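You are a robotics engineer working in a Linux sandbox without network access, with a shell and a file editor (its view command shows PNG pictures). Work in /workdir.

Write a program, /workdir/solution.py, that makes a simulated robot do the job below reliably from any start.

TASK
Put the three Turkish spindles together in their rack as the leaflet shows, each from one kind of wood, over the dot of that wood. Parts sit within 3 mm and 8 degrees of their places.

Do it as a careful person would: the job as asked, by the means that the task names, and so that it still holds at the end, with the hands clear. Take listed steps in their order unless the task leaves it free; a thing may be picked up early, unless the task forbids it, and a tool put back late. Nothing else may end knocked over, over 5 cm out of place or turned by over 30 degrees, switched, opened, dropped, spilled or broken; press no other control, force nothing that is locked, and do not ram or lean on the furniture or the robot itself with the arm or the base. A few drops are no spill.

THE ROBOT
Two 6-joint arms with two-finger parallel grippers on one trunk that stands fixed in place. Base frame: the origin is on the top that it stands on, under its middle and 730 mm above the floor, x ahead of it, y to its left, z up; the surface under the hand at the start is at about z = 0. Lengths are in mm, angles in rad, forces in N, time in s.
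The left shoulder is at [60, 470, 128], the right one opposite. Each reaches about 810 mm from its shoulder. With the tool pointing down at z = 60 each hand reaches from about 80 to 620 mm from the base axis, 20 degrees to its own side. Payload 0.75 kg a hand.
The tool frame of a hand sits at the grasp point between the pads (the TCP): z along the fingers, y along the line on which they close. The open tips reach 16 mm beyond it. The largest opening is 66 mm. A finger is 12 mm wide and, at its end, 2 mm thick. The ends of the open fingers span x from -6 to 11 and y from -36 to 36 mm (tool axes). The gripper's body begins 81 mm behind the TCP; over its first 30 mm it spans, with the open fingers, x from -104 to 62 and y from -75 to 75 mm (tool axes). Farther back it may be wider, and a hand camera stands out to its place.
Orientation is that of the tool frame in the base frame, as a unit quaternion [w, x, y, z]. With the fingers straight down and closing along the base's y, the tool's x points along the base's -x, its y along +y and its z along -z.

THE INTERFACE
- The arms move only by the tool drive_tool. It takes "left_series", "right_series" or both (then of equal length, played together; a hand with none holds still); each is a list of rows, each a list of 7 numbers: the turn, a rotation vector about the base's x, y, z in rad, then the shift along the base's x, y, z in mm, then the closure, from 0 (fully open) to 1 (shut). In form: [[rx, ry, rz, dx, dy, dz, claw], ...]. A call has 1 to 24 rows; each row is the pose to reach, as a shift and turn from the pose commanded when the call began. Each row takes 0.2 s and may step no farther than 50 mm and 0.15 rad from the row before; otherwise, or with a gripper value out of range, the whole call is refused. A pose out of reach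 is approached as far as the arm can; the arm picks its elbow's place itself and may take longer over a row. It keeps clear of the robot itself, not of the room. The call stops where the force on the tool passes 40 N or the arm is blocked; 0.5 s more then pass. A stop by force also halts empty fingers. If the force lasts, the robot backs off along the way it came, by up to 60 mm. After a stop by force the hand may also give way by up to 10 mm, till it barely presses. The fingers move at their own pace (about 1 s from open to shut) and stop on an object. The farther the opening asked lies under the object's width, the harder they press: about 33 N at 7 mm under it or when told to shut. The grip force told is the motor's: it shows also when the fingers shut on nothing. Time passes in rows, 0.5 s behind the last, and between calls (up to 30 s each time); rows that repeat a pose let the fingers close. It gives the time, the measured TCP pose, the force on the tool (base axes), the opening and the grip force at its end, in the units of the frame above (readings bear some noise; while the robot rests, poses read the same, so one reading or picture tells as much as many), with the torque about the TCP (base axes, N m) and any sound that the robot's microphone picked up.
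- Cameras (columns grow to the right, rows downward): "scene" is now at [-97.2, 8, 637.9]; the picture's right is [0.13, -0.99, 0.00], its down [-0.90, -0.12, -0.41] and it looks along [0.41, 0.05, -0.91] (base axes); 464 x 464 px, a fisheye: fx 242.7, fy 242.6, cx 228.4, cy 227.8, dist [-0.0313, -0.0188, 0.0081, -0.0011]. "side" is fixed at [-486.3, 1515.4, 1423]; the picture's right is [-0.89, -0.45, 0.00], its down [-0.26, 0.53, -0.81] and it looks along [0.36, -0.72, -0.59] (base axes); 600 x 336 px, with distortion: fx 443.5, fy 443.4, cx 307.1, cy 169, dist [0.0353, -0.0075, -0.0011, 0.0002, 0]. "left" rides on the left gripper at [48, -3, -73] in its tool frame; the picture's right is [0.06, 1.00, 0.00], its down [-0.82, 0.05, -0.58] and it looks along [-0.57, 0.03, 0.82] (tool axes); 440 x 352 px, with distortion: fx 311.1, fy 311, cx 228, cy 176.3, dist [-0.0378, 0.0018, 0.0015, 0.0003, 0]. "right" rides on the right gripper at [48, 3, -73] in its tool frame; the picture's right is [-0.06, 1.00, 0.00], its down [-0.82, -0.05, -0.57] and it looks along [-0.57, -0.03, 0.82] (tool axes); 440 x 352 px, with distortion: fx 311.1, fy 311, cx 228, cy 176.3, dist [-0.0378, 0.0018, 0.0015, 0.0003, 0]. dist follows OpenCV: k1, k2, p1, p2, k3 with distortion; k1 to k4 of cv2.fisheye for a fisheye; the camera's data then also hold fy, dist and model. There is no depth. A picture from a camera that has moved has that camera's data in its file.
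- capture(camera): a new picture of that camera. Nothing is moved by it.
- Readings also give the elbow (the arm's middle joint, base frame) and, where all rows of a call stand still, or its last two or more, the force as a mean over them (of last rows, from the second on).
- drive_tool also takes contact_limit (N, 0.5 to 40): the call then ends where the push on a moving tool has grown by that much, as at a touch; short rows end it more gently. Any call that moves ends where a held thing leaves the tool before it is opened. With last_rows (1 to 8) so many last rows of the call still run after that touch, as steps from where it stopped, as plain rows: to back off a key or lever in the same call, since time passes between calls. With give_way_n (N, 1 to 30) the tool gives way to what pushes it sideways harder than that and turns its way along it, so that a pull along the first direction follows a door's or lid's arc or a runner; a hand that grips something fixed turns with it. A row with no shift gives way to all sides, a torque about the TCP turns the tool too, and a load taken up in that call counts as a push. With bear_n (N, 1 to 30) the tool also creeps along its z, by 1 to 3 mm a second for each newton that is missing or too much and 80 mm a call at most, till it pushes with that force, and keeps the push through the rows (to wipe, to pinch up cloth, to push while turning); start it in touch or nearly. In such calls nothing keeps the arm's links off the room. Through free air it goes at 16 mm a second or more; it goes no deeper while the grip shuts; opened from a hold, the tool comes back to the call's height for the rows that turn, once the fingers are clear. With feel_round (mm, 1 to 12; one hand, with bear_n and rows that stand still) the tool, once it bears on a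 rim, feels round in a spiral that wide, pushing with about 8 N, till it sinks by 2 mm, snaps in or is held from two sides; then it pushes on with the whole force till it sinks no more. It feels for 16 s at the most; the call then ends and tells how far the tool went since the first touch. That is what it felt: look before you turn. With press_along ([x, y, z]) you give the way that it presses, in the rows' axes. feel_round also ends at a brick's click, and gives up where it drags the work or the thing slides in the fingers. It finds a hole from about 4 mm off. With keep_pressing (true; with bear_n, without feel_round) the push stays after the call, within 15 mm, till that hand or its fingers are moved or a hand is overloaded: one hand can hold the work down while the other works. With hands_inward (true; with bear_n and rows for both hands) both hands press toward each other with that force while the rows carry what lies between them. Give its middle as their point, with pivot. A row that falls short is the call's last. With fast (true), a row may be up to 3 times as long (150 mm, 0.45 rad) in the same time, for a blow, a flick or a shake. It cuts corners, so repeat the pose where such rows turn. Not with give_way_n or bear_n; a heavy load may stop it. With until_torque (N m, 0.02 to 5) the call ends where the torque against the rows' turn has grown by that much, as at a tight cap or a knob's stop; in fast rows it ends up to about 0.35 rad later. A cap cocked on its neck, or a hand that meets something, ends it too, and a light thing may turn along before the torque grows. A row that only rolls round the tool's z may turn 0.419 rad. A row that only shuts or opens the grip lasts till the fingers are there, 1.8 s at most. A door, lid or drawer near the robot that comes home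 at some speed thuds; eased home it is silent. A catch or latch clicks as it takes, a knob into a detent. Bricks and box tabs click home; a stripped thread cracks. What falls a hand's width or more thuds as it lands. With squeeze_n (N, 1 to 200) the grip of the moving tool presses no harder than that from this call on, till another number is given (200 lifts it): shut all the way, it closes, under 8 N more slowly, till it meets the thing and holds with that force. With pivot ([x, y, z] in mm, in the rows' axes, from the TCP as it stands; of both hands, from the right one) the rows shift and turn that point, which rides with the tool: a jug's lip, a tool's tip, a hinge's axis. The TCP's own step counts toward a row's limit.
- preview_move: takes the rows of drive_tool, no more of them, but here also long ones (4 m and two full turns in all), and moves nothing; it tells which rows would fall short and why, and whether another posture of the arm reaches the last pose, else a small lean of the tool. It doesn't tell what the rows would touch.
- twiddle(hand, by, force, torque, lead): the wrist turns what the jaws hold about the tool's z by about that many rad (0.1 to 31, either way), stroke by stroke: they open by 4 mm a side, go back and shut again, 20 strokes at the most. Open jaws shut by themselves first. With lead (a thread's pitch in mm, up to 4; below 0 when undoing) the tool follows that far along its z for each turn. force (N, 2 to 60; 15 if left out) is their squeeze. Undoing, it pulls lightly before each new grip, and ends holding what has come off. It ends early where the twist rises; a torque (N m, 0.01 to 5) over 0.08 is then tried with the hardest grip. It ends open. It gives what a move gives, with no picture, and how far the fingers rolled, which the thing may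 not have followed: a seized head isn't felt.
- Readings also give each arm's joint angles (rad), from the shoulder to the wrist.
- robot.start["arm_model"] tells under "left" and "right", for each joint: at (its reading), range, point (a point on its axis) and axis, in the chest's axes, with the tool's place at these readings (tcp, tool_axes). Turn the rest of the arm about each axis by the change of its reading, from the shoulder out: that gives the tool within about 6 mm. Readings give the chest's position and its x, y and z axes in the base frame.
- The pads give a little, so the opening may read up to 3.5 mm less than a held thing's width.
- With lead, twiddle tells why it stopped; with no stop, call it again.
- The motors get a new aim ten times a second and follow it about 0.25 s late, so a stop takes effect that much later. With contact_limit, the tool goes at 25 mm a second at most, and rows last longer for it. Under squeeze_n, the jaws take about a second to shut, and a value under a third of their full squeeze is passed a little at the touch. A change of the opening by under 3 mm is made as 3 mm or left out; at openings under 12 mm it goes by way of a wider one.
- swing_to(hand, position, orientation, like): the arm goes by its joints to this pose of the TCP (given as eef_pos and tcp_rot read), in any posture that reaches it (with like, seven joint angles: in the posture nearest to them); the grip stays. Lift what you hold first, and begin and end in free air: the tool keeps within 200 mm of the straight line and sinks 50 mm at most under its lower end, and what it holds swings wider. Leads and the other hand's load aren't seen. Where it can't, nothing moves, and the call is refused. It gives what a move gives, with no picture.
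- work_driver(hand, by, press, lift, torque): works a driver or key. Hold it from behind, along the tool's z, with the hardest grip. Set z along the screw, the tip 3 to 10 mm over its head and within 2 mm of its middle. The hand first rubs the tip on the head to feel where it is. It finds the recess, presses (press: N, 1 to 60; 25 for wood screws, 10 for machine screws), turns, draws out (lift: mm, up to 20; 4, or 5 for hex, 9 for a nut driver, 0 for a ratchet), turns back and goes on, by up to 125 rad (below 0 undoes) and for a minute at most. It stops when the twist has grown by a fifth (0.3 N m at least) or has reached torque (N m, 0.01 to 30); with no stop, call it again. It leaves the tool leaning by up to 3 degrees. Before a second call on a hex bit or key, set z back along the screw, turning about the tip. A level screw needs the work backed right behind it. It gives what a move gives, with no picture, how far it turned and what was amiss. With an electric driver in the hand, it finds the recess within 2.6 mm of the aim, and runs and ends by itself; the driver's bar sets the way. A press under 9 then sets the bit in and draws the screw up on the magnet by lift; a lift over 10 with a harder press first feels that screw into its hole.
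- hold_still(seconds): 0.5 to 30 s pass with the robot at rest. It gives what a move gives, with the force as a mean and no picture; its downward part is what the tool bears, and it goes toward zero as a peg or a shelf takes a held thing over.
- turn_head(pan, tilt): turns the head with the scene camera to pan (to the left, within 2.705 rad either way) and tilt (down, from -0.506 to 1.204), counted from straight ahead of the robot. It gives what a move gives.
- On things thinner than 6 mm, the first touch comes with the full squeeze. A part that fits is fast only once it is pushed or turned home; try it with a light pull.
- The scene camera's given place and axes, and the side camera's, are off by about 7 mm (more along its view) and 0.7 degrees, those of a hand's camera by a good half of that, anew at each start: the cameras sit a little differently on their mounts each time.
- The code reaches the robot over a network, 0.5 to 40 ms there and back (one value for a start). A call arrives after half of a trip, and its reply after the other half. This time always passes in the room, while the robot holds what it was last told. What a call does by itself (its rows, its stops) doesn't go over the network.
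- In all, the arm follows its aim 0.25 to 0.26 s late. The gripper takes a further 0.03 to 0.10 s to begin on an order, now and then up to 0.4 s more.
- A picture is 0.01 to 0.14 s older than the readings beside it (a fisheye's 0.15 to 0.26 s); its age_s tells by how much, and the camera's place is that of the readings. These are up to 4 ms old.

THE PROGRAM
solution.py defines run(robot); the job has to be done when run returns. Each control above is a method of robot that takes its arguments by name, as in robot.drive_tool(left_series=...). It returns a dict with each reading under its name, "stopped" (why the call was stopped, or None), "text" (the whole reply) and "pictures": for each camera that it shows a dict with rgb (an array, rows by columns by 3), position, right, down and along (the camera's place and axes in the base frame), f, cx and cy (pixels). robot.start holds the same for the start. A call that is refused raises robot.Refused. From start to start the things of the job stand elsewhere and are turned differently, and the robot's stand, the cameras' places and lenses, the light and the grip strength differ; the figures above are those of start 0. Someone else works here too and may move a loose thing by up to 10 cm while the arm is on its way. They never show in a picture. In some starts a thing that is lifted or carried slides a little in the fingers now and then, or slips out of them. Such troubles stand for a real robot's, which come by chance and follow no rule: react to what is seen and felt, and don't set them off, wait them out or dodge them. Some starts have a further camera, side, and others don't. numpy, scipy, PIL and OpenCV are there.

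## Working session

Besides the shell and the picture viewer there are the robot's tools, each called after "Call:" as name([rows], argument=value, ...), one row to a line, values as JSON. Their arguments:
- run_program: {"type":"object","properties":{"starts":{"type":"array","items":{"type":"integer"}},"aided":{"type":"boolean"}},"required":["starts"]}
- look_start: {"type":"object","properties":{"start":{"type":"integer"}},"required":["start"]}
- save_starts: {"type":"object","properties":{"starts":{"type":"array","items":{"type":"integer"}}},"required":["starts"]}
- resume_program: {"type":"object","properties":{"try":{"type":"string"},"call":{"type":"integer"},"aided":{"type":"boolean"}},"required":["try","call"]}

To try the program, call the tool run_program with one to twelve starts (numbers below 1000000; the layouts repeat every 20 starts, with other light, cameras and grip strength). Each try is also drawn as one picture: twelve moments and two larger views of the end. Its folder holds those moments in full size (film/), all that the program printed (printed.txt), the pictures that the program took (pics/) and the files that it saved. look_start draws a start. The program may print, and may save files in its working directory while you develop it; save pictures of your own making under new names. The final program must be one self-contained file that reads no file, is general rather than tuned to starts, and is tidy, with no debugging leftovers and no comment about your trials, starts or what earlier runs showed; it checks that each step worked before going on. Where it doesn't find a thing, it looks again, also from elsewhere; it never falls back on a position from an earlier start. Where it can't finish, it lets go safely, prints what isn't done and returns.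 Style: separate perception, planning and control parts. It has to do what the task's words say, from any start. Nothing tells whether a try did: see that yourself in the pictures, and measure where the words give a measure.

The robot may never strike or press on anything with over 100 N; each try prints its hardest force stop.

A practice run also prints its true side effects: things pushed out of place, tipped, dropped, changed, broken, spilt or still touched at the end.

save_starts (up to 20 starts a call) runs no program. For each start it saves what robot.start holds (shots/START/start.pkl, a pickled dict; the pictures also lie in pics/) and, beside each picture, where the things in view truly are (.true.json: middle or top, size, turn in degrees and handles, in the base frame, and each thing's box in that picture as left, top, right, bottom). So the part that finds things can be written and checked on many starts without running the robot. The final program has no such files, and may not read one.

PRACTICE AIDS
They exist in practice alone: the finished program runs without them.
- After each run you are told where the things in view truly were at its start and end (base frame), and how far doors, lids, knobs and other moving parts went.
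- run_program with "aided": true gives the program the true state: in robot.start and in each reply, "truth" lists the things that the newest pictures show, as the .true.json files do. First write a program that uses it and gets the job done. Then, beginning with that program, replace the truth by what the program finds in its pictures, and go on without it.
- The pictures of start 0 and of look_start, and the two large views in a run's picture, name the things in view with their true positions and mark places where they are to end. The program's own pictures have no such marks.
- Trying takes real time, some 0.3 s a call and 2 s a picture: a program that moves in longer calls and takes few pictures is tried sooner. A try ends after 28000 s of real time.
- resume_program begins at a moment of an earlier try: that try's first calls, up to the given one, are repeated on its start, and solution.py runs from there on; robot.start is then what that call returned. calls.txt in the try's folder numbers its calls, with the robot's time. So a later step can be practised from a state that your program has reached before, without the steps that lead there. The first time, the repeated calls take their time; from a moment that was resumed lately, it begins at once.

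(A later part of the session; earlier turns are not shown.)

```bash
cd /workdir/w; cat src/d_scene.py
```

```text
# =============================================================================
# Perception: one Kalman filter over the arms' errors and the things' poses
# =============================================================================

class Belief:
    """The joint covariance of all nodes, six rows for each."""

    def __init__(self):
        self.nodes = []
        self.covariance = np.zeros((0, 0))

    def add(self, node, covariance):
        start = len(self.covariance)
        self.covariance = np.pad(self.covariance, (0, 6))
        self.covariance[start:, start:] = covariance
        self.nodes.append(node)
        return slice(start, start + 6)

    def fade(self, node, keep, covariance):
        """Keeps a share of what is known of a node's error and adds new doubt."""
        self.covariance[node.rows] *= keep
        self.covariance[:, node.rows] *= keep
        self.covariance[node.rows, node.rows] += covariance

    def adopt(self, node, parent):
        """Lets a node ride with another parent from now on, where it is."""
        local = inverse(parent.pose()) @ node.pose()
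        mapping = np.eye(len(self.covariance))
        mapping[node.rows] = node.jacobian(parent)
        self.covariance = mapping @ self.covariance @ mapping.T
        node.parent, node.local = parent, local

    def update(self, node, camera, fit):
        """Takes in a fit of the node in the camera, discounted for errors that edges share."""
        trust = 1 / (1 + fit.amount * fit.support / 16)
        guess, jacobian = node.pose(camera), node.jacobian(camera)
        white = np.linalg.solve(fit.spread, jacobian)
        cross = self.covariance @ white.T
        gain = cross @ np.linalg.inv(np.eye(6) + trust * fit.information @ white @ cross)
        change = gain @ (trust * (fit.information + np.eye(6)) @ fit.step)
        self._nudge(change)
        miss = untwist(inverse(node.pose(camera)) @ guess @ twist(jacobian @ change))
        self._nudge(cross @ np.linalg.solve(white @ cross + 1e-4 * np.eye(6),
                                            np.linalg.solve(fit.spread, miss)))
        self.covariance -= gain @ (trust * fit.information) @ cross.T
        self.covariance = (self.covariance + self.covariance.T) / 2

    def _nudge(self, change):
        for node in self.nodes:
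            node.nudge(change[node.rows])


def doubt(turns, shifts, about=np.eye(4)):
    """The covariance of a twist with these deviations along the axes of a frame."""
    carried = adjoint(about) * np.r_[np.broadcast_to(turns, 3), np.broadcast_to(shifts, 3)]
    return carried @ carried.T


class Node:
    """A frame whose pose in its parent is being estimated."""

    def __init__(self, belief, parent, local, covariance):
        self.belief, self.parent, self.local = belief, parent, local
        self.rows = belief.add(self, covariance)

    def pose(self, relative_to=None):
        pose = self.local if self.parent is None else self.parent.pose() @ self.local
        return pose if relative_to is None else inverse(relative_to.pose()) @ pose

    def jacobian(self, relative_to=None):
        """This frame's own twist for a change of the filter's state."""
        if self.parent is None:
            jacobian = np.zeros((6, len(self.belief.covariance)))
        else:
            jacobian = adjoint(inverse(self.local)) @ self.parent.jacobian()
        jacobian[:, self.rows] += self.local_jacobian()
        if relative_to is not None:
            jacobian -= adjoint(relative_to.pose(self)) @ relative_to.jacobian()
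        return jacobian

    def local_jacobian(self):
        return np.eye(6)

    def nudge(self, change):
        self.local = self.local @ twist(change)


class Joints(Node):
    """An arm's chain of joints, whose readings are off by unknown angles."""

    def __init__(self, belief, base, side):
        self.side, self.readings, self.offsets = side, np.zeros(6), np.zeros(6)
        super().__init__(belief, base, np.eye(4),
                         np.diag([0.02, 0.015, 0.015, 0.045, 0.04, 0.04]) ** 2)

    def local_jacobian(self):
        return tool_jacobian(self.side, self.readings + self.offsets)

    def nudge(self, change):
        self.offsets = self.offsets + change
        self.local = tool_pose(self.side, self.readings + self.offsets)


class Hand:
    """Where an arm's tool and camera truly are."""

    def __init__(self, belief, side):
        self.belief, self.side = belief, side
        self.base = Node(belief, None, np.eye(4), doubt(0.005, (7, 4, 3), shift(*shoulder(side))))
        self.joints = Joints(belief, self.base, side)
        self.palm = Node(belief, self.joints, np.eye(4), doubt(0.003, (0.7, 0.7, 2.0)))
        self.tool = Node(belief, self.palm, np.eye(4), np.zeros((6, 6)))
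        self.camera = Node(belief, self.tool, camera_mount(side), doubt(0.005, (2.5, 2.5, 4.5)))
        self.opening = FULL_OPENING

    def moved_to(self, readings):
        """The tool's flex, which no joint offset explains, holds only for postures nearby."""
        keep = math.exp(-np.linalg.norm(readings - self.joints.readings) / 1.0)
        self.belief.fade(self.tool, keep, (1 - keep ** 2) * doubt(0.003, 0.6) + doubt(0.0004, 0.06))
        self.tool.local = twist(untwist(self.tool.local) * keep)
        self.joints.readings = readings
        self.joints.nudge(np.zeros(6))

    def postures(self, pose):
        """The joint readings at which the tool has this true pose."""
        nominal = inverse(self.base.local) @ pose @ inverse(self.palm.local @ self.tool.local)
        return [q - self.joints.offsets for q in joint_solutions(self.side, nominal)]

    def posture_near(self, pose, near):
        return min(self.postures(pose), key=lambda q: abs(q - near).sum(), default=None)

    def links(self, readings):
        """The true frames of the links at these readings, the tool's last."""
        links = [self.base.local @ link
                 for link in link_poses(self.side, readings + self.joints.offsets)]
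        return [*links[:-1], links[-1] @ self.palm.local @ self.tool.local]


class Body(Node):
    """A thing of the job. While it is not located, it is left out of all reckoning."""

    def __init__(self, belief, kind):
        super().__init__(belief, None, np.eye(4), np.zeros((6, 6)))
        self.kind, self.shape = kind, SHAPES[kind]
        self.located = False

    def __str__(self):
        return self.kind

    def suits(self, votes):
        """Whether something with these wood votes can be this thing."""
        return True

    def put(self, parent, local, covariance):
        self.parent, self.local, self.located = parent, local, True
        self.belief.fade(self, 0.0, covariance)

    def turn(self, turned):
        """Takes another frame of the thing for its own."""
        back, covariance = adjoint(inverse(turned)), self.belief.covariance
        covariance[self.rows] = back @ covariance[self.rows]
        covariance[:, self.rows] = covariance[:, self.rows] @ back.T
        self.local = self.local @ turned

    def level_doubt(self, slide, spin, rise=0.0, tilt=0.0):
        """A doubt along the world's axes, about the thing's own middle."""
        return doubt((tilt, tilt, spin), (slide, slide, rise), frame(self.pose()[:3, :3].T))


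class Part(Body):
    """A part of a spindle; it counts as inspected while a close look at it still holds."""

    def __init__(self, belief, kind, wood):
        super().__init__(belief, kind)
        self.wood = wood
        self.inspected = False

    def __str__(self):
        return f'{self.wood} {self.kind}'

    def suits(self, votes):
        return votes[WOODS.index(self.wood)] >= max(votes.max() - 1, 0)

    def rest_doubts(self):
        """The ways in which a part at rest may lie otherwise than thought: slid, tipped or both."""
        return (self.level_doubt(1.5, 0.03), self.level_doubt(1.5, 0.03, 3, 0.07),
                self.level_doubt(8, 0.15), self.level_doubt(8, 0.15, 4, 0.15))

    def grip_doubt(self, slide, pivot):
        """The doubt of a part that may have slid and pivoted between the pads."""
        askew = 0.008 + 0.1 * pivot
        return doubt((askew, pivot, askew), (slide, 0.2, slide), inverse(self.local) @ shift(*FINGERTIP))


# =============================================================================
# Perception: the scene
# =============================================================================

WOODS = ('walnut', 'padauk', 'maple')
PART_KINDS = ('thick arm', 'thin arm', 'shaft')
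WOOD_TONES = np.array([(0.17, 0.31, 4.4), (0.62, 0.31, 4.6), (-0.04, 0.23, 5.15)])
WOOD_SCATTER = np.array([(0.06, 0.2, 0.45), (0.12, 0.2, 0.45), (0.05, 0.2, 0.4)])
RESTING = {'thick arm': (shift(z=THICK_HALF[2]), shift(z=THICK_HALF[1]) @ rot_x(math.pi / 2)),
           'thin arm': (shift(z=THIN_HALF[2] + 3), shift(z=THIN_HALF[1]) @ rot_x(math.pi / 2)),
           'shaft': tuple(shift(z=5.5) @ rot_y(way * (math.pi / 2 - 0.06)) for way in (1, -1))}
SEAT_PLAY = {'thick arm': doubt((0.003, 0.003, 0.006), (0.35, 0.25, 0.15)),
             'thin arm': doubt((0.01, 0.012, 0.015), (1.2, 0.4, 0.25)),
             'shaft': doubt((0.012, 0.012, 0), (0.3, 0.3, 0.7))}
THREADED_DOUBTS = {'thin arm': [doubt((0.01, 0.02, 0.03), (far, 0.4, 0.3)) for far in (2, 8)],
                   'shaft': [doubt((0.012, 0.012, 0), (0.3, 0.3, far)) for far in (3, 12)]}


def wood_votes(tones):
    """The log likelihood of each wood for a row of tones, above 0 where it fits them.

    Glare pales red and yellow together, so only the red beyond the yellow's share counts.
    Print, which flickers along the row, is no wood.
    """
    if len(tones) < 3:
        return np.zeros(len(WOODS))
    if len(tones) > 7 and np.percentile(abs(np.diff(tones[:, 2])), 70) > 0.23:
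        return np.full(len(WOODS), -5.0)
    red, yellow, brightness = np.median(tones, axis=0)
    misses = ((red - 0.6 * yellow, yellow, brightness) - WOOD_TONES) / WOOD_SCATTER
    return 5 - 0.5 * np.minimum((misses ** 2).sum(1), 25)


@dataclass
class Sighting:
    """A fit of one kind of thing, from a guess of its pose in the world."""
    kind: str
    guess: np.ndarray
    covariance: np.ndarray
    fit: Fit


class Scene:
    """All that is known of the hands and the things, and the ways to learn more from a picture."""

    def __init__(self):
        self.belief = Belief()
        self.world = Node(self.belief, None, np.eye(4), np.zeros((6, 6)))
        self.hands = {side: Hand(self.belief, side) for side in MIRROR}
        self.rack, self.board, self.stand = (Body(self.belief, kind)
                                             for kind in ('rack', 'board', 'stand'))
        self.parts = [Part(self.belief, kind, wood) for wood in WOODS for kind in PART_KINDS]
        self.blocks = [Body(self.belief, 'block') for _ in WOODS]
        self.scout = Body(self.belief, 'block')
        self.dot_votes = np.zeros((len(CRADLES), len(WOODS)))
        self.decoys = []

    def bodies(self):
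        every = (self.rack, self.board, self.stand, *self.parts, *self.blocks)
        return [body for body in every if body.located]

    def spindle(self, wood):
        """The parts of one wood, in the order in which they are put together."""
        return [part for part in self.parts if part.wood == wood]

    def cradle(self, wood):
        """The y, in the rack's frame, of the cradle over the dot of a wood."""
        order = max(itertools.permutations(range(len(WOODS))),
                    key=lambda order: sum(votes[k] for votes, k in zip(self.dot_votes, order)))
        return CRADLES[order.index(WOODS.index(wood))]

    def racked(self, wood):
        """The parts of one wood that have been put into the rack."""
        return [part for part in self.spindle(wood) if part.located and part.parent is self.rack]

    def seat(self, part):
        """A part's place in the rack's frame."""
        middle = shift(0, self.cradle(part.wood), PLATE_TOP + THICK_HALF[2])
        return {'thick arm': middle @ rot_z(math.pi / 2), 'thin arm': middle,
                'shaft': middle @ shift(z=THICK_HALF[2] - SHAFT_SEAT)}[part.kind]

    def assume_seated(self, part):
        part.put(self.rack, self.seat(part), SEAT_PLAY[part.kind])

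    def floor_at(self, position, margin=0.0):
        """The height of the rack's foot, the board or the table, a margin in from their rims."""
        for body, half, top in ((self.rack, FOOT_HALF, BOARD_TOP + FOOT_TOP),
                                (self.board, BOARD_HALF, BOARD_TOP)):
            if (abs(apply(inverse(body.pose()), position)[:2]) + margin < half).all():
                return top
        return 0.0

    def sunk(self, part):
        """How deep the estimate has a part in the floor under it."""
        return max(self.floor_at(corner, 3) - corner[2]
                   for corner in apply(part.pose(), part.shape.corners))

    def lose(self, part):
        """Gives up a part's place; what is seen there from now on has to look more like it."""
        part.located = False
        self.decoys.append(part.pose()[:3, 3])
        if part.parent in self.blocks:
            part.parent.located = False

    def occluders(self, picture, but=None):
        return [(body.shape, body.pose(picture.camera)) for body in self.bodies()
                if body not in (but, self.board)]

    def expected(self, picture, body):
        """How much of a body's edges a picture should show."""
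        return Outline(picture, body.shape, body.pose(picture.camera),
                       self.occluders(picture, body)).weights.sum()

    # ----- colours -----

    def votes_at(self, picture, points, but=None):
        """The wood votes for those points, given in the camera's frame, that are in sight."""
        seen = in_sight(picture, points, self.occluders(picture, but))
        return wood_votes(picture.tones_at(points[seen]))

    def stands_out(self, picture, sighting):
        """Whether a sighting is of one even wood, which ends where the part would."""
        axis, half, height = (2, -SHAFT_TIP, 0) if sighting.kind == 'shaft' else (0, 48, 4)
        along = np.arange(-half - 22, half + 23, 2)
        pose = sighting.fit.pose
        up = picture.camera.pose()[2, :3] * (THICK_HALF[2] if sighting.kind == 'thick arm' else height)
        points = pose[:3, 3] + up + along[:, None] * pose[:3, axis]
        if not picture.shows(points[[0, -1]]).all():
            return False
        seen = in_sight(picture, points, self.occluders(picture))
        along, tones = along[seen], picture.tones_at(points[seen])
        own = tones[(abs(along) > 12) & (abs(along) < half - 8)]
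        if len(own) < 12 or wood_votes(own).max() < 0:
            return False
        scale = (0.1, 0.1, 0.25)
        roughness = np.percentile(np.linalg.norm(np.diff(own, axis=0) / scale, axis=1), 75)
        apart = np.linalg.norm((tones - np.median(own, axis=0)) / scale, axis=1)
        beyond = [apart[way * along > half + 10] for way in (1, -1)]
        return roughness < 0.9 and all(np.median(end) > 0.7 for end in beyond if len(end) > 1)

    def read_dots(self, picture):
        ring = np.array([(DOT_X + 5 * math.cos(a), 5 * math.sin(a), FOOT_TOP + 0.5) for a in range(6)])
        for votes, y in zip(self.dot_votes, CRADLES):
            votes += self.votes_at(picture, apply(self.rack.pose(picture.camera), ring + (0, y, 0)))

    # ----- following what is known -----

    def fit(self, picture, node, shape, extra=0.0, turned=np.eye(4)):
        """Fits a shape near where the filter expects it, with extra doubt and a trial turn."""
        jacobian = node.jacobian(picture.camera)
        back = adjoint(inverse(turned))
        expected = back @ (jacobian @ self.belief.covariance @ jacobian.T + extra) @ back.T
        spread = np.linalg.cholesky(1.5 * expected + doubt(0.002, 0.15))
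        return match(picture, shape, node.pose(picture.camera) @ turned, spread,
                     self.occluders(picture, node))

    def observe(self, picture, body, *doubts, turns=(), least=0.55, credit=0.98):
        """Updates a body from a picture, if it shows there.

        The doubts and turns are ways in which it may have moved; their evidence counts by the credit.
        """
        options = [(0.0, np.eye(4), 1.0)]
        options += [(extra, turned, credit) for extra in doubts for turned in (np.eye(4), *turns)]
        results = []
        for extra, turned, share in options:
            fit = self.fit(picture, body, body.shape, extra, turned)
            if (fit and fit.beats(least, 14)
                    and body.suits(self.votes_at(picture, apply(fit.pose, body.shape.core), body))):
                results.append((share * fit.evidence, fit, extra, turned))
        if not results:
            return None
        _, fit, extra, turned = max(results, key=lambda result: result[0])
        self.belief.fade(body, 1.0, extra)
        body.turn(turned)
        self.belief.update(body, picture.camera, fit)
        if body is self.rack:
            self.read_dots(picture)
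        return fit

    def calibrate(self, picture, hand):
        """Learns the camera's place in the hand from the fingers that it shows."""
        fit = self.fit(picture, hand.tool, finger_shape(hand.opening))
        if fit is None or fit.support < 0.72:
            return False
        self.belief.update(hand.tool, hand.camera, fit)
        return True

    def take_in_hand(self, hand, part, across):
        """The pads have squared the part up and centred it."""
        local = part.pose(hand.tool)
        normal = local[:3, :3] @ across
        squaring = twist([*np.cross(normal, (0, np.sign(normal[1]), 0)), 0, 0, 0])
        local = shift(*FINGERTIP) @ squaring @ shift(*-FINGERTIP) @ local
        local[1, 3] = 0
        part.put(hand.tool, local, 0.0)
        self.belief.fade(part, 1.0, part.grip_doubt(1.2, 0.03))

    # ----- searching for what is not -----

    def grounded(self, picture, shape, pose):
        """A guess moved along its line of sight onto the floor, and the step in the floor there."""
        corners = apply(pose, shape.corners)
        floors = [self.floor_at(corner) for corner in corners]
        rise = np.mean(floors) - corners[:, 2].min()
        ray = pose[:3, 3] - picture.camera.pose()[:3, 3]
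        return shift(*ray * rise / ray[2]) @ pose if abs(rise) > 3.5 else pose, np.ptp(floors)

    def search(self, picture, kind, guesses):
        """The places near the guesses where the picture shows a shape, the best first."""
        shape, found = SHAPES[kind], []
        for pose in sweep(picture, shape, guesses, self.occluders(picture), 5):
            rise, tilt = 0.3, 0.003
            if kind in PART_KINDS:
                pose, step = self.grounded(picture, shape, pose)
                rise, tilt = 3 + step / 4, 0.01 + step / 100
            self.scout.put(self.world, pose, 0.0)
            covariance = self.scout.level_doubt(5, 0.07, rise, tilt)
            fit = self.fit(picture, self.scout, shape, covariance)
            if fit and np.linalg.norm(fit.step) < 4.5:
                found.append(Sighting(kind, pose, covariance, fit))
        return sorted(found, key=lambda sighting: -sighting.fit.score)

    def locate(self, picture, body, sighting):
        body.put(self.world, sighting.guess, sighting.covariance)
        self.belief.update(body, picture.camera, sighting.fit)

    def search_furniture(self, picture, body):
        """Looks for the rack, the board or the leaflet stand all over the table."""
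        xs = range(420, 661, CELL) if body is self.stand else range(200, 441, CELL)
        height = BOARD_TOP if body is self.rack else 0.0
        guesses = [shift(x, y, height) @ rot_z(math.radians(yaw)) for x in xs
                   for y in range(-240, 241, CELL) for yaw in range(-24, 25, 4)]
        known, body.located = body.located, False
        sightings = self.search(picture, body.kind, guesses)
        body.located = known
        for sighting in sightings:
            if sighting.fit.beats(0.5, 35):
                self.locate(picture, body, sighting)
                return True
        return False

    def places_in_view(self, picture):
        """Points on the table, one for each cell, that the picture shows from near by."""
        places = np.array([(x, y, self.floor_at((x, y, 0)))
                           for x in range(-30, 640, CELL) for y in range(-660, 661, CELL)])
        seen = apply(inverse(picture.camera.pose()), places)
        inside = (abs(picture.project(seen) - picture.centre) < picture.centre + 20).all(1)
        return places[inside & (np.linalg.norm(seen, axis=1) < 440)]

    def missing(self, kind):
        return [part for part in self.parts if part.kind == kind and not part.located]

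    def identify(self, picture, kind, pose):
        """The missing part, if any, whose wood shows at a pose in the camera."""
        votes = self.votes_at(picture, apply(pose, SHAPES[kind].core))
        return next((part for part in self.missing(kind)
                     if votes.max() > 0 and part.wood == WOODS[votes.argmax()]), None)

    def may_lie(self, kind):
        """Whether a missing part of a kind may lie about; a shaft is first sought in its block."""
        return any(kind != 'shaft' or part.parent or all(block.located for block in self.blocks)
                   for part in self.missing(kind))

    def search_parts(self, picture, thorough):
        """Locates the parts in a picture; if thorough, also faint ones."""
        places, sightings = self.places_in_view(picture), []
        self.search_seats(picture)
        self.search_blocks(picture, places)
        for kind in filter(self.may_lie, PART_KINDS):
            guesses = [shift(*place) @ rot_z(math.radians(yaw)) @ resting for place in places
                       for resting in RESTING[kind] for yaw in range(0, 180, 10)]
            sightings += self.search(picture, kind, guesses)
        taken = [(body.shape, body.pose(picture.camera))
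                 for body in (*self.parts, *self.blocks) if body.located]
        for sighting in sorted(sightings, key=lambda sighting: -sighting.fit.score):
            shape, fit, place = SHAPES[sighting.kind], sighting.fit, sighting.guess[:3, 3]
            behind = 2 * apply(fit.pose, shape.core)
            if not fit.beats(0.63, 35) or in_sight(picture, behind, taken).mean() < 0.7:
                continue
            taken.append((shape, fit.pose))
            suspect = any(np.linalg.norm(place - decoy) < 40 for decoy in self.decoys)
            part = self.identify(picture, sighting.kind, fit.pose)
            if (part and fit.support > (0.73 if suspect else 0.63 if thorough else 0.68)
                    and self.stands_out(picture, sighting)):
                self.locate(picture, part, sighting)
                part.inspected = False

    def search_seats(self, picture):
        """A part that was lost near its seat may be in it."""
        for part in self.parts:
            last = part.parent, part.local
            if (not part.located and part.parent is not None
                    and gap(part.pose(self.rack), self.seat(part))[0] < 100):
                self.assume_seated(part)
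                part.inspected = False
                if not self.observe(picture, part, *part.rest_doubts(), least=0.72, credit=0.8):
                    (part.parent, part.local), part.located = last, False

    def search_blocks(self, picture, places):
        """Locates the blocks in a picture; a faint one counts only with a shaft standing in it."""
        for block in self.blocks:
            if block.located and not any(part.located and part.parent is block
                                         for part in self.parts):
                self.search_standing(picture, block)
        guesses = [shift(*place) @ rot_z(heading(self.board.pose())) for place in places
                   if not all(block.located for block in self.blocks)]
        for sighting in self.search(picture, 'block', guesses):
            block = next((block for block in self.blocks if not block.located), None)
            if block and sighting.fit.beats(0.65, 24) and all(
                    gap(sighting.fit.pose, other.pose(picture.camera))[0] > 25
                    for other in self.blocks if other.located):
                self.locate(picture, block, sighting)
                block.located = self.search_standing(picture, block) or sighting.fit.beats(0.72, 35)

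    def search_standing(self, picture, block):
        """Tells whether a missing shaft is found standing in a block."""
        standing = shift(z=-SHAFT_TIP)
        play = doubt((0.025, 0.025, 0), (1, 1, 0.5), inverse(standing))
        self.scout.put(block, standing, play)
        fit = self.missing('shaft') and self.fit(picture, self.scout, SHAPES['shaft'])
        shaft = fit and self.identify(picture, 'shaft', fit.pose)
        if not shaft:
            return False
        last, shaft.inspected = (shaft.parent, shaft.local), False
        shaft.put(block, standing, play)
        if not self.observe(picture, shaft, least=0.62):
            (shaft.parent, shaft.local), shaft.located = last, False
        return shaft.located
```

```bash
cd /workdir/w; cat src/e_plan.py
```

```text
# =============================================================================
# Planning
# =============================================================================

def box_spheres(x, y, z):
    """Spheres (x, y, z, radius) that cover a box with some millimetres to spare."""
    axes = [np.linspace(low + 7, high - 7, math.ceil((high - low - 14) / 18) + 1)
            for low, high in (x, y, z)]
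    return [(*centre, 13.0) for centre in itertools.product(*axes)]


PALM_SPHERES = np.array([*box_spheres((-28, 28), (-75, 75), (-111, -81)),
                         *box_spheres((-104, -28), (-24, 24), (-125, -81)),
                         *box_spheres((28, 68), (-24, 24), (-111, -62)),
                         *((0, 0, z, 45) for z in (-135, -165, -200))])
FINGER_SPHERES = np.array([(x, y, 16 - back, 0.7 + 0.05 * back)
                           for back in (0, 4, 9, 15, 22, 30, 39, 49, 60, 72)
                           for x in np.linspace(-1.45 - 0.372 * back, 8.4 + 0.195 * back, 3)
                           for y in (0, 2.1 + 0.436 * back)])
FINGER_ROOM = 7.0
TIGHT_ROOM = 4.0
FLOOR_PLAY = 1.5
ROLL_LEAN = math.radians(37)
TABLE_DEPTH, TABLE_HALF_WIDTH = 700.0, 645.0
ELBOW_RADIUS = 72.0
ROUTE_MARGINS = np.array([30.0, 150.0, 90.0])
ROUTE_GAINS = np.array([40.0, 150.0, 0.0])


@dataclass
class Grasp:
    """The tool's pose on a part, the axis and width that it grips and the way that it leaves."""
    tool: np.ndarray
    across: np.ndarray
    width: float
    way_off: np.ndarray
    cost: float
    give: float = 0.0
    room: float = FINGER_ROOM

    @property
    def opening(self):
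        return self.width + 2 * self.room

    @property
    def rolled(self):
        return abs(self.across[2]) > 0.7

    def as_held(self, part):
        """The grasp as it has turned out; the fingers may then graze what the part is set on."""
        return replace(self, tool=inverse(part.local), give=2.0,
                       room=TIGHT_ROOM if self.rolled else FINGER_ROOM)


@dataclass
class Reach:
    """A posture that has a part at a pose; turn takes the part's frame to the grasp's."""
    cost: float
    posture: np.ndarray
    turn: np.ndarray


@dataclass
class Pick:
    """A hand and a grasp to take a part with; as a relay, only to put it down elsewhere."""
    side: str
    grasp: Grasp
    reach: Reach
    cost: float
    relay: bool


def bar_grasp(half, along, depth, tilt, lean=0, rolled=False):
    """Grips a bar from above, the fingertips down to a depth below its top."""
    width, height = half[:0:-1] if rolled else half[1:]
    tilt, lean = math.radians(tilt), math.radians(lean)
    height += 5 * abs(math.sin(tilt)) + (width + FINGER_ROOM) * abs(math.sin(lean)) - depth
    roll = rot_x(math.pi / 2 * rolled)
    tool = (roll @ shift(along, -height * math.tan(lean), height) @ rot_x(lean) @ rot_y(-tilt)
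            @ TOOL_DOWN @ shift(*-FINGERTIP))
    return Grasp(tool, roll[:3, 1], 2 * width, (roll @ rot_x(lean))[:3, 2],
                 2 * tilt ** 2 + (4 + 20 * rolled) * abs(lean) + abs(along) / 40)


def shaft_grasp(tilt, beyond, along=KNOB_MIDDLE):
    """Grips the knob or the shank from the side, the fingertips that far beyond the axis."""
    tool = (shift(z=along) @ rot_y(math.radians(tilt)) @ TOOL_DOWN
            @ shift(-FINGERTIP[0], 0, beyond - FINGERTIP[2]))
    radius = KNOB_RADIUS if along == KNOB_MIDDLE else SHANK_RADIUS
    return Grasp(tool, np.array([0.0, 1, 0]), 2 * radius, -tool[:3, 2],
                 abs(tilt - 68) / 20 + (6 - beyond) / 3 + (KNOB_MIDDLE - along) / 40)


def final_grasps(kind):
    """The grasps in which a part can be put into the spindle."""
    if kind == 'thick arm':
        return [bar_grasp(THICK_HALF, along, 16, tilt)
                for along in (0, -8) for tilt in (0, 10, 20, 30, -10, -20)]
    if kind == 'thin arm':
        return [bar_grasp(THIN_HALF, -26, 6.8, tilt) for tilt in (0, 10, 20, 30)]
    return [shaft_grasp(tilt, beyond) for tilt in (62, 68, 74) for beyond in (6, 3.5)]


def relay_grasps(kind):
    """The grasps in which a part can be carried to a handier place, or rolled over."""
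    if kind == 'shaft':
        return [shaft_grasp(tilt, beyond, along) for tilt in (50, 70, 90, 110, 130)
                for along, beyond in ((KNOB_MIDDLE, 3.5), (KNOB_MIDDLE, 2), (14, 3), (-8, 2.5), (-30, 2))]
    half, depth = (THICK_HALF, 16) if kind == 'thick arm' else (THIN_HALF, 6.8)
    leans = (0, 12, -12, 24, -24, 34, -34) if kind == 'thick arm' else (0,)
    places = list(itertools.product((0, -24, 24), (0, 20, 40, -20, -40)))
    holds = [*((depth, lean, False) for lean in leans), (9, 0, True),
             *((1.8 * half[1] - 3, lean, True) for lean in (12, -12, 24, -24, 34, -34))]
    return [bar_grasp(half, along, depth, tilt, lean, rolled)
            for along, tilt in places for depth, lean, rolled in holds]


def symmetries(kind):
    if kind == 'shaft':
        return [rot_z(math.radians(spin)) for spin in range(0, 360, 10)]
    return [np.eye(4), rot_x(math.pi), rot_y(math.pi), rot_z(math.pi)]


def misfit(kind, pose, goal, extent=1.0):
    """How far a part is from a goal at worst, out to a share of its extent."""
    points = extent * (np.array([(0, 0, -20.0), (0, 0, 50)]) if kind == 'shaft' else
                       np.array([(48.0, 0, 0), (-48, 0, 0), (0, 20, 0), (0, 0, 20)]))
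    turns = [np.eye(4)] if kind == 'shaft' else symmetries(kind)
    return min(np.linalg.norm(apply(pose @ turn, points) - apply(goal, points), axis=1).max()
               for turn in turns)


def circle(pose, direction, radius):
    """The pose carried once round a direction that is about square to the base's y."""
    first = unit(np.cross(direction, (0, 1, 0)))
    second = np.cross(first, direction)
    angles = np.arange(9 if radius else 0) * np.pi / 4
    return [shift(*radius * (math.cos(a) * first + math.sin(a) * second)) @ pose for a in angles]


def posture_cost(q):
    """How ill a posture suits: near a joint's end, a straight wrist, a stretched or folded arm."""
    margin = min((q - JOINT_LOW).min(), (JOINT_HIGH - q).min())
    wrist, elbow = abs(q[4]), q[2] - ELBOW_BEND
    out = UPPER_ARM * math.sin(q[1] + ELBOW_BEND) + FOREARM * math.sin(q[1] + q[2])
    if margin < 0.12 or wrist < 0.25 or elbow < 0.55 or out < 90 or q[0] < -0.7:
        return math.inf
    return (2 * max(0.5 - margin, 0) + 3 * max(0.6 - wrist, 0) + 2 * max(1.0 - elbow, 0)
            + 2 * max(-0.1 - q[0], 0) + 0.1 * abs(q[3]) + 0.05 * abs(q[5]))


class Planner:
    """Chooses grasps, viewpoints and ways that keep clear of all that the scene knows."""

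    def __init__(self, scene):
        self.scene = scene

    def obstacles(self, *but):
        things = [(body.shape, inverse(body.pose())) for body in self.scene.bodies() if body not in but]
        return [*things, (SHAPES['trunk'], np.eye(4))]

    def room_to_walls(self, y):
        """Walls may stand at the table's ends; the board lies in its middle."""
        return TABLE_HALF_WIDTH - abs(y - self.scene.board.local[1, 3])

    def room(self, spheres, obstacles):
        """Each sphere's distance from the table, the walls and the obstacles, up to 50 mm."""
        x, y, z, radius = spheres.T
        room = np.min([z, TABLE_DEPTH - x, self.room_to_walls(y)], axis=0) - radius
        for shape, back in obstacles:
            points = apply(back, spheres[:, :3])
            near = np.linalg.norm(points, axis=1) - spheres[:, 3] < shape.radius + 50
            if near.any():
                room[near] = np.minimum(room[near], shape.distance(points[near]) - spheres[near, 3])
        return room

    def clearance(self, hand, q, opening, obstacles, load=None):
        """The room round the fingers with their load, and round the rest of the arm."""
        links = hand.links(q)
        finger = FINGER_SPHERES + (0, opening / 2, 0, 0)
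        near = [finger, finger * (1, -1, 1, 1)]
        if load is not None:
            points = apply(load.local, np.vstack([load.shape.corners[::2], load.shape.core]))
            near.append(np.c_[points, np.full(len(points), 2.0)])
        local = np.vstack([*near, PALM_SPHERES])
        forearm = np.c_[np.linspace(links[2][:3, 3], links[3][:3, 3], 7), np.full(7, 42.0)]
        room = self.room(np.vstack([np.c_[apply(links[-1], local[:, :3]), local[:, 3]], forearm]),
                         obstacles)
        count = len(local) - len(PALM_SPHERES)
        elbow = 4 * (self.room_to_walls(links[2][1, 3]) - ELBOW_RADIUS)
        return room[:count].min(), min(room[count:].min(), elbow)

    def reach(self, hand, grasp, pose, turns, obstacles, offsets=()):
        """The best way to have a part at a pose in a grasp, and at these offsets from it."""
        options = []
        for turn in turns:
            tool = pose @ turn @ grasp.tool
            if tool[2, 2] < -0.15:
                options += [(posture_cost(q), q, turn, tool) for q in hand.postures(tool)]
        best = None
        for cost, q, turn, tool in sorted(options, key=lambda option: option[0]):
            if cost >= (best.cost if best else math.inf):
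                break
            off = (pose @ turn)[:3, :3] @ grasp.way_off
            postures = [q, *(hand.posture_near(shift(*offset) @ tool, q)
                             for offset in (20 * off, 45 * off, *offsets))]
            if any(posture is None for posture in postures):
                continue
            rooms = np.array([self.clearance(hand, posture, grasp.opening, obstacles)
                              for posture in postures])
            cost = max(map(posture_cost, postures)) + max(15 - rooms[:, 1].min(), 0) / 10
            if (rooms > (-grasp.give, 0)).all() and cost < (best.cost if best else math.inf):
                best = Reach(cost, q, turn)
        return best

    def pick_reach(self, hand, part, pose, grasp, obstacles):
        """The fingers must close about level on a part."""
        turns = [turn for turn in symmetries(part.kind)
                 if abs((pose @ turn)[2, :3] @ grasp.across) < 0.52]
        return self.reach(hand, grasp, pose, turns, obstacles, [(0, 0, 60)])

    def seat_pose(self, part):
        return self.scene.rack.pose() @ self.scene.seat(part)

    def way_in(self, part):
        """The direction in which a part goes into its seat, and from how far before it."""
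        rack = self.scene.rack.pose()
        return {'thick arm': (-rack[:3, 2], 16), 'thin arm': (rack[:3, 0], 64),
                'shaft': (-rack[:3, 2], 97)}[part.kind]

    def off_line(self, part):
        """How far a part is beside the line of its way in, and how far before its seat."""
        direction = self.way_in(part)[0]
        ahead = self.seat_pose(part)[:3, 3] - part.pose()[:3, 3]
        return np.linalg.norm(np.cross(ahead, direction)), ahead @ direction

    def way_out(self, part):
        """The shift that frees a part from its spindle, its block or the table."""
        direction, distance = self.way_in(part)
        beside, before = self.off_line(part)
        if part.parent is self.scene.rack and beside < 8:
            return direction * min(before - distance - 3, 0)
        return np.array([0, 0, 55.0 if part.kind == 'shaft' else 25.0])

    def seat_reach(self, hand, part, grasp):
        """The best way to bring a part to its seat in a grasp."""
        direction, distance = self.way_in(part)
        start = -direction * distance
        turns = [np.eye(4)] if part.kind == 'thin arm' else symmetries(part.kind)
        return self.reach(hand, grasp, self.seat_pose(part), turns, self.obstacles(part),
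                          [start / 2, start, start + (0, 0, 30)])

    def seatings(self, part):
        """The hands and grasps that can put a part in, with their costs, the cheapest first."""
        options = [(side, grasp, self.seat_reach(hand, part, grasp))
                   for side, hand in self.scene.hands.items() for grasp in final_grasps(part.kind)]
        options = [(side, grasp, grasp.cost + reach.cost) for side, grasp, reach in options if reach]
        if not options:
            raise Trouble(f'no hand can bring the {part} to its seat')
        return sorted(options, key=lambda option: option[2])

    def best_pick(self, part, pose, options, relay):
        obstacles, best = self.obstacles(part), None
        for side, grasp, cost in options:
            if best and cost >= best.cost:
                break
            reach = self.pick_reach(self.scene.hands[side], part, pose, grasp, obstacles)
            if reach and (best is None or cost + reach.cost < best.cost):
                best = Pick(side, grasp, reach, cost + reach.cost, relay)
        return best

    def pick(self, part, relayed, setbacks):
        """How to take a part: straight to its seat unless that is much worse than a relay.

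        After setbacks the costs are shaken up, so that other grasps get their turn.
        """
        random = np.random.default_rng(setbacks)

        def shaken(options):
            return sorted(((side, grasp, cost + random.uniform(0, min(setbacks, 4)))
                           for side, grasp, cost in options), key=lambda option: option[2])

        pose = shift(z=max(self.scene.sunk(part) + FLOOR_PLAY, 0)) @ part.pose()
        seatings = shaken(self.seatings(part))
        direct = self.best_pick(part, pose, seatings, False)
        if direct and (relayed and setbacks < 2 or direct.cost < seatings[0][2] + 2):
            return direct
        options = shaken((side, replace(grasp, room=room), grasp.cost + FINGER_ROOM - room)
                         for side in MIRROR for grasp in relay_grasps(part.kind)
                         for room in (FINGER_ROOM, TIGHT_ROOM))
        relay = self.best_pick(part, pose, options, True)
        if direct and (relay is None or direct.cost < seatings[0][2] + 2 + relay.cost):
            return direct
        if relay is None:
            raise Trouble(f'no hand can take the {part} where it lies')
        return relay

    def spots(self, part):
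        """Free places on the table where a part lies flat."""
        obstacles = self.obstacles(part, self.scene.board)
        resting = shift(z=THIN_HALF[2]) if part.kind == 'thin arm' else RESTING[part.kind][0]
        outline = [(x, 0, 30) for x in np.linspace(-60, 60, 7)]
        for x, y, yaw in itertools.product((112, 136, 210), range(-225, 301, 75), range(0, 180, 45)):
            pose = shift(x, y) @ rot_z(math.radians(yaw))
            floors = {self.scene.floor_at(apply(pose, (a, b, 0))) for a in (-55, 55) for b in (-30, 30)}
            spheres = np.c_[apply(pose, outline), np.full(7, 10.0)]
            if len(floors) == 1 and self.room(spheres, obstacles).min() > 12:
                yield shift(z=max(floors)) @ pose @ resting

    def drop_off(self, hand, part, grasp):
        """Where and how to put a held part down so that it is best taken to its seat from there.

        Returns the pose to let go in, the pose that it then rests in and the arm's posture.
        A bar that is held on its side is set on an edge, leaning so far that it falls flat,
        or failing that on its side again.
        """
        obstacles, seatings, best = self.obstacles(part), self.seatings(part), None
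        ways = [(np.eye(4), np.eye(4))]
        if grasp.rolled:
            _, width, height = THICK_HALF if part.kind == 'thick arm' else THIN_HALF
            rise = width * math.sin(ROLL_LEAN) + height * (math.cos(ROLL_LEAN) - 1)
            on_side = shift(z=width - height) @ rot_x(math.pi / 2)
            ways = [*((shift(z=rise) @ rot_x(way * ROLL_LEAN), np.eye(4)) for way in (1, -1)),
                    (on_side, on_side)]
        for spot, (lean, rest) in itertools.product(self.spots(part), ways):
            reach = self.reach(hand, grasp, spot @ lean, symmetries(part.kind), obstacles,
                               [(0, 0, 50)])
            if reach and (best is None or reach.cost + seatings[0][2] < best[0]):
                onward = self.best_pick(part, shift(z=FLOOR_PLAY) @ spot @ rest, seatings, False)
                cost = reach.cost + (onward.cost if onward else 50)
                if best is None or cost < best[0]:
                    best = cost, spot @ lean @ reach.turn, spot @ rest @ reach.turn, reach.posture
        if best is None:
            raise Trouble(f'there is no place to put the {part} down')
        return best[1:]

    def hover(self, hand, tool, near, load=None):
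        """A pose at or above the tool's from which the arm can swing freely, with its posture."""
        obstacles, best = self.obstacles(load), None
        inward = unit((shoulder(hand.side) - tool[:3, 3]) * (1, 1, 0))
        for rise in (0, 20, 40, 70, 105, 140):
            for back in (0, 0.3, 0.6):
                pose = shift(*(inward * back * rise + (0, 0, rise))) @ tool
                q = hand.posture_near(pose, near)
                if q is not None and posture_cost(q) < math.inf:
                    room = min(self.clearance(hand, q, hand.opening, obstacles, load))
                    if room > 22:
                        return pose, q
                    if best is None or room > best[0]:
                        best = room, pose, q
        if best is None:
            raise Trouble(f'the {hand.side} hand has no room to come and go')
        return best[1:]

    def route(self, hand, goal, load=None):
        """Postures to swing through on the way to a goal; a load goes over all that stands."""
        obstacles, start = self.obstacles(load), hand.joints.readings

        def margins(q):
            """The room round the arm, the height of its load and how far ahead the tool is."""
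            tool = hand.links(q)[-1]
            height = apply(tool @ load.local, load.shape.corners)[:, 2].min() if load else 1000
            return np.array([min(self.clearance(hand, q, hand.opening, obstacles, load)),
                             height, tool[0, 3]])

        ends = [(q, margins(q) - 3) for q in (start, goal)]

        def shortfall(postures, worst):
            """By how much a way misses the wished margins; it stops early beyond the worst."""
            short = 0.0
            for a, b in zip(postures, postures[1:]):
                for q in np.linspace(a, b, math.ceil(abs(a - b).max() / 0.05) + 2)[1:]:
                    wish = np.min([ROUTE_MARGINS, *(at_end + ROUTE_GAINS * abs(q - end).max()
                                                    for end, at_end in ends)], axis=0)
                    cramped, low, behind = wish - margins(q)
                    short = max(short, cramped / max(wish[0], 5), min(low / 150, 0.3), behind / 60)
                    if short >= worst:
                        return math.inf
            return short

        def raised(q, lift):
            return q - (0, lift, 0, 0, 0, 0)

        middle, random = (start + goal) / 2, np.random.default_rng(0)
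        routes = [[], *([raised(middle, lift)] for lift in (0.15, 0.3)),
                  *([raised(start, lift), raised(goal, lift)] for lift in (0.15, 0.3, 0.45, 0.6)),
                  *([raised(middle, 0.2) + random.normal(0, 0.25, 6)] for _ in range(30))]
        best, least = None, 0.7
        for vias in routes:
            if least > 0.05 and all(posture_cost(q) < math.inf for q in vias):
                short = shortfall([start, *vias, goal], least)
                if short < least:
                    best, least = [*vias, goal], short
        if best is None:
            raise Trouble(f'the {hand.side} hand has no free way')
        return best

    def viewpoints(self, hand, points, distance, but, earlier):
        """Costs and postures for the hand's camera to see the points, unlike from earlier eyes."""
        target, obstacles, options = points.mean(0), self.obstacles(), []
        hiders = self.obstacles(but)
        length = unit(points[-1] - target) if but else np.zeros(3)
        sight = hand.camera.local[:3, :3] @ unit(np.array([0, -0.16, 1]))
        for azimuth, tilt in itertools.product(range(0, 360, 20), (-20, 0, 20, 35)):
            tool = rot_z(math.radians(azimuth)) @ rot_y(-math.radians(tilt)) @ TOOL_DOWN
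            eye = target - tool[:3, :3] @ sight * distance
            tool[:3, 3] = eye - tool[:3, :3] @ hand.camera.local[:3, 3]
            q = min(hand.postures(tool), key=posture_cost, default=None)
            if q is None or posture_cost(q) == math.inf or tool[0, 3] < min(90, target[0] - 20):
                continue
            if min(self.clearance(hand, q, FULL_OPENING, obstacles)) > 28:
                hidden = np.zeros(len(points), bool)
                for shape, back in hiders:
                    hidden |= shape.hides(apply(back, eye), apply(back, points))
                novelty = min((np.linalg.norm(unit(eye - target) - unit(other - target))
                               for other in earlier), default=1.0)
                options.append((posture_cost(q) + 6 * hidden.mean() + (tilt + 10) ** 2 / 800
                                + 4 * (unit(eye - target) @ length) ** 2
                                - 2 * min(novelty, 0.8) + 0.15 * abs(q - hand.joints.readings).max(), q))
        return options
```

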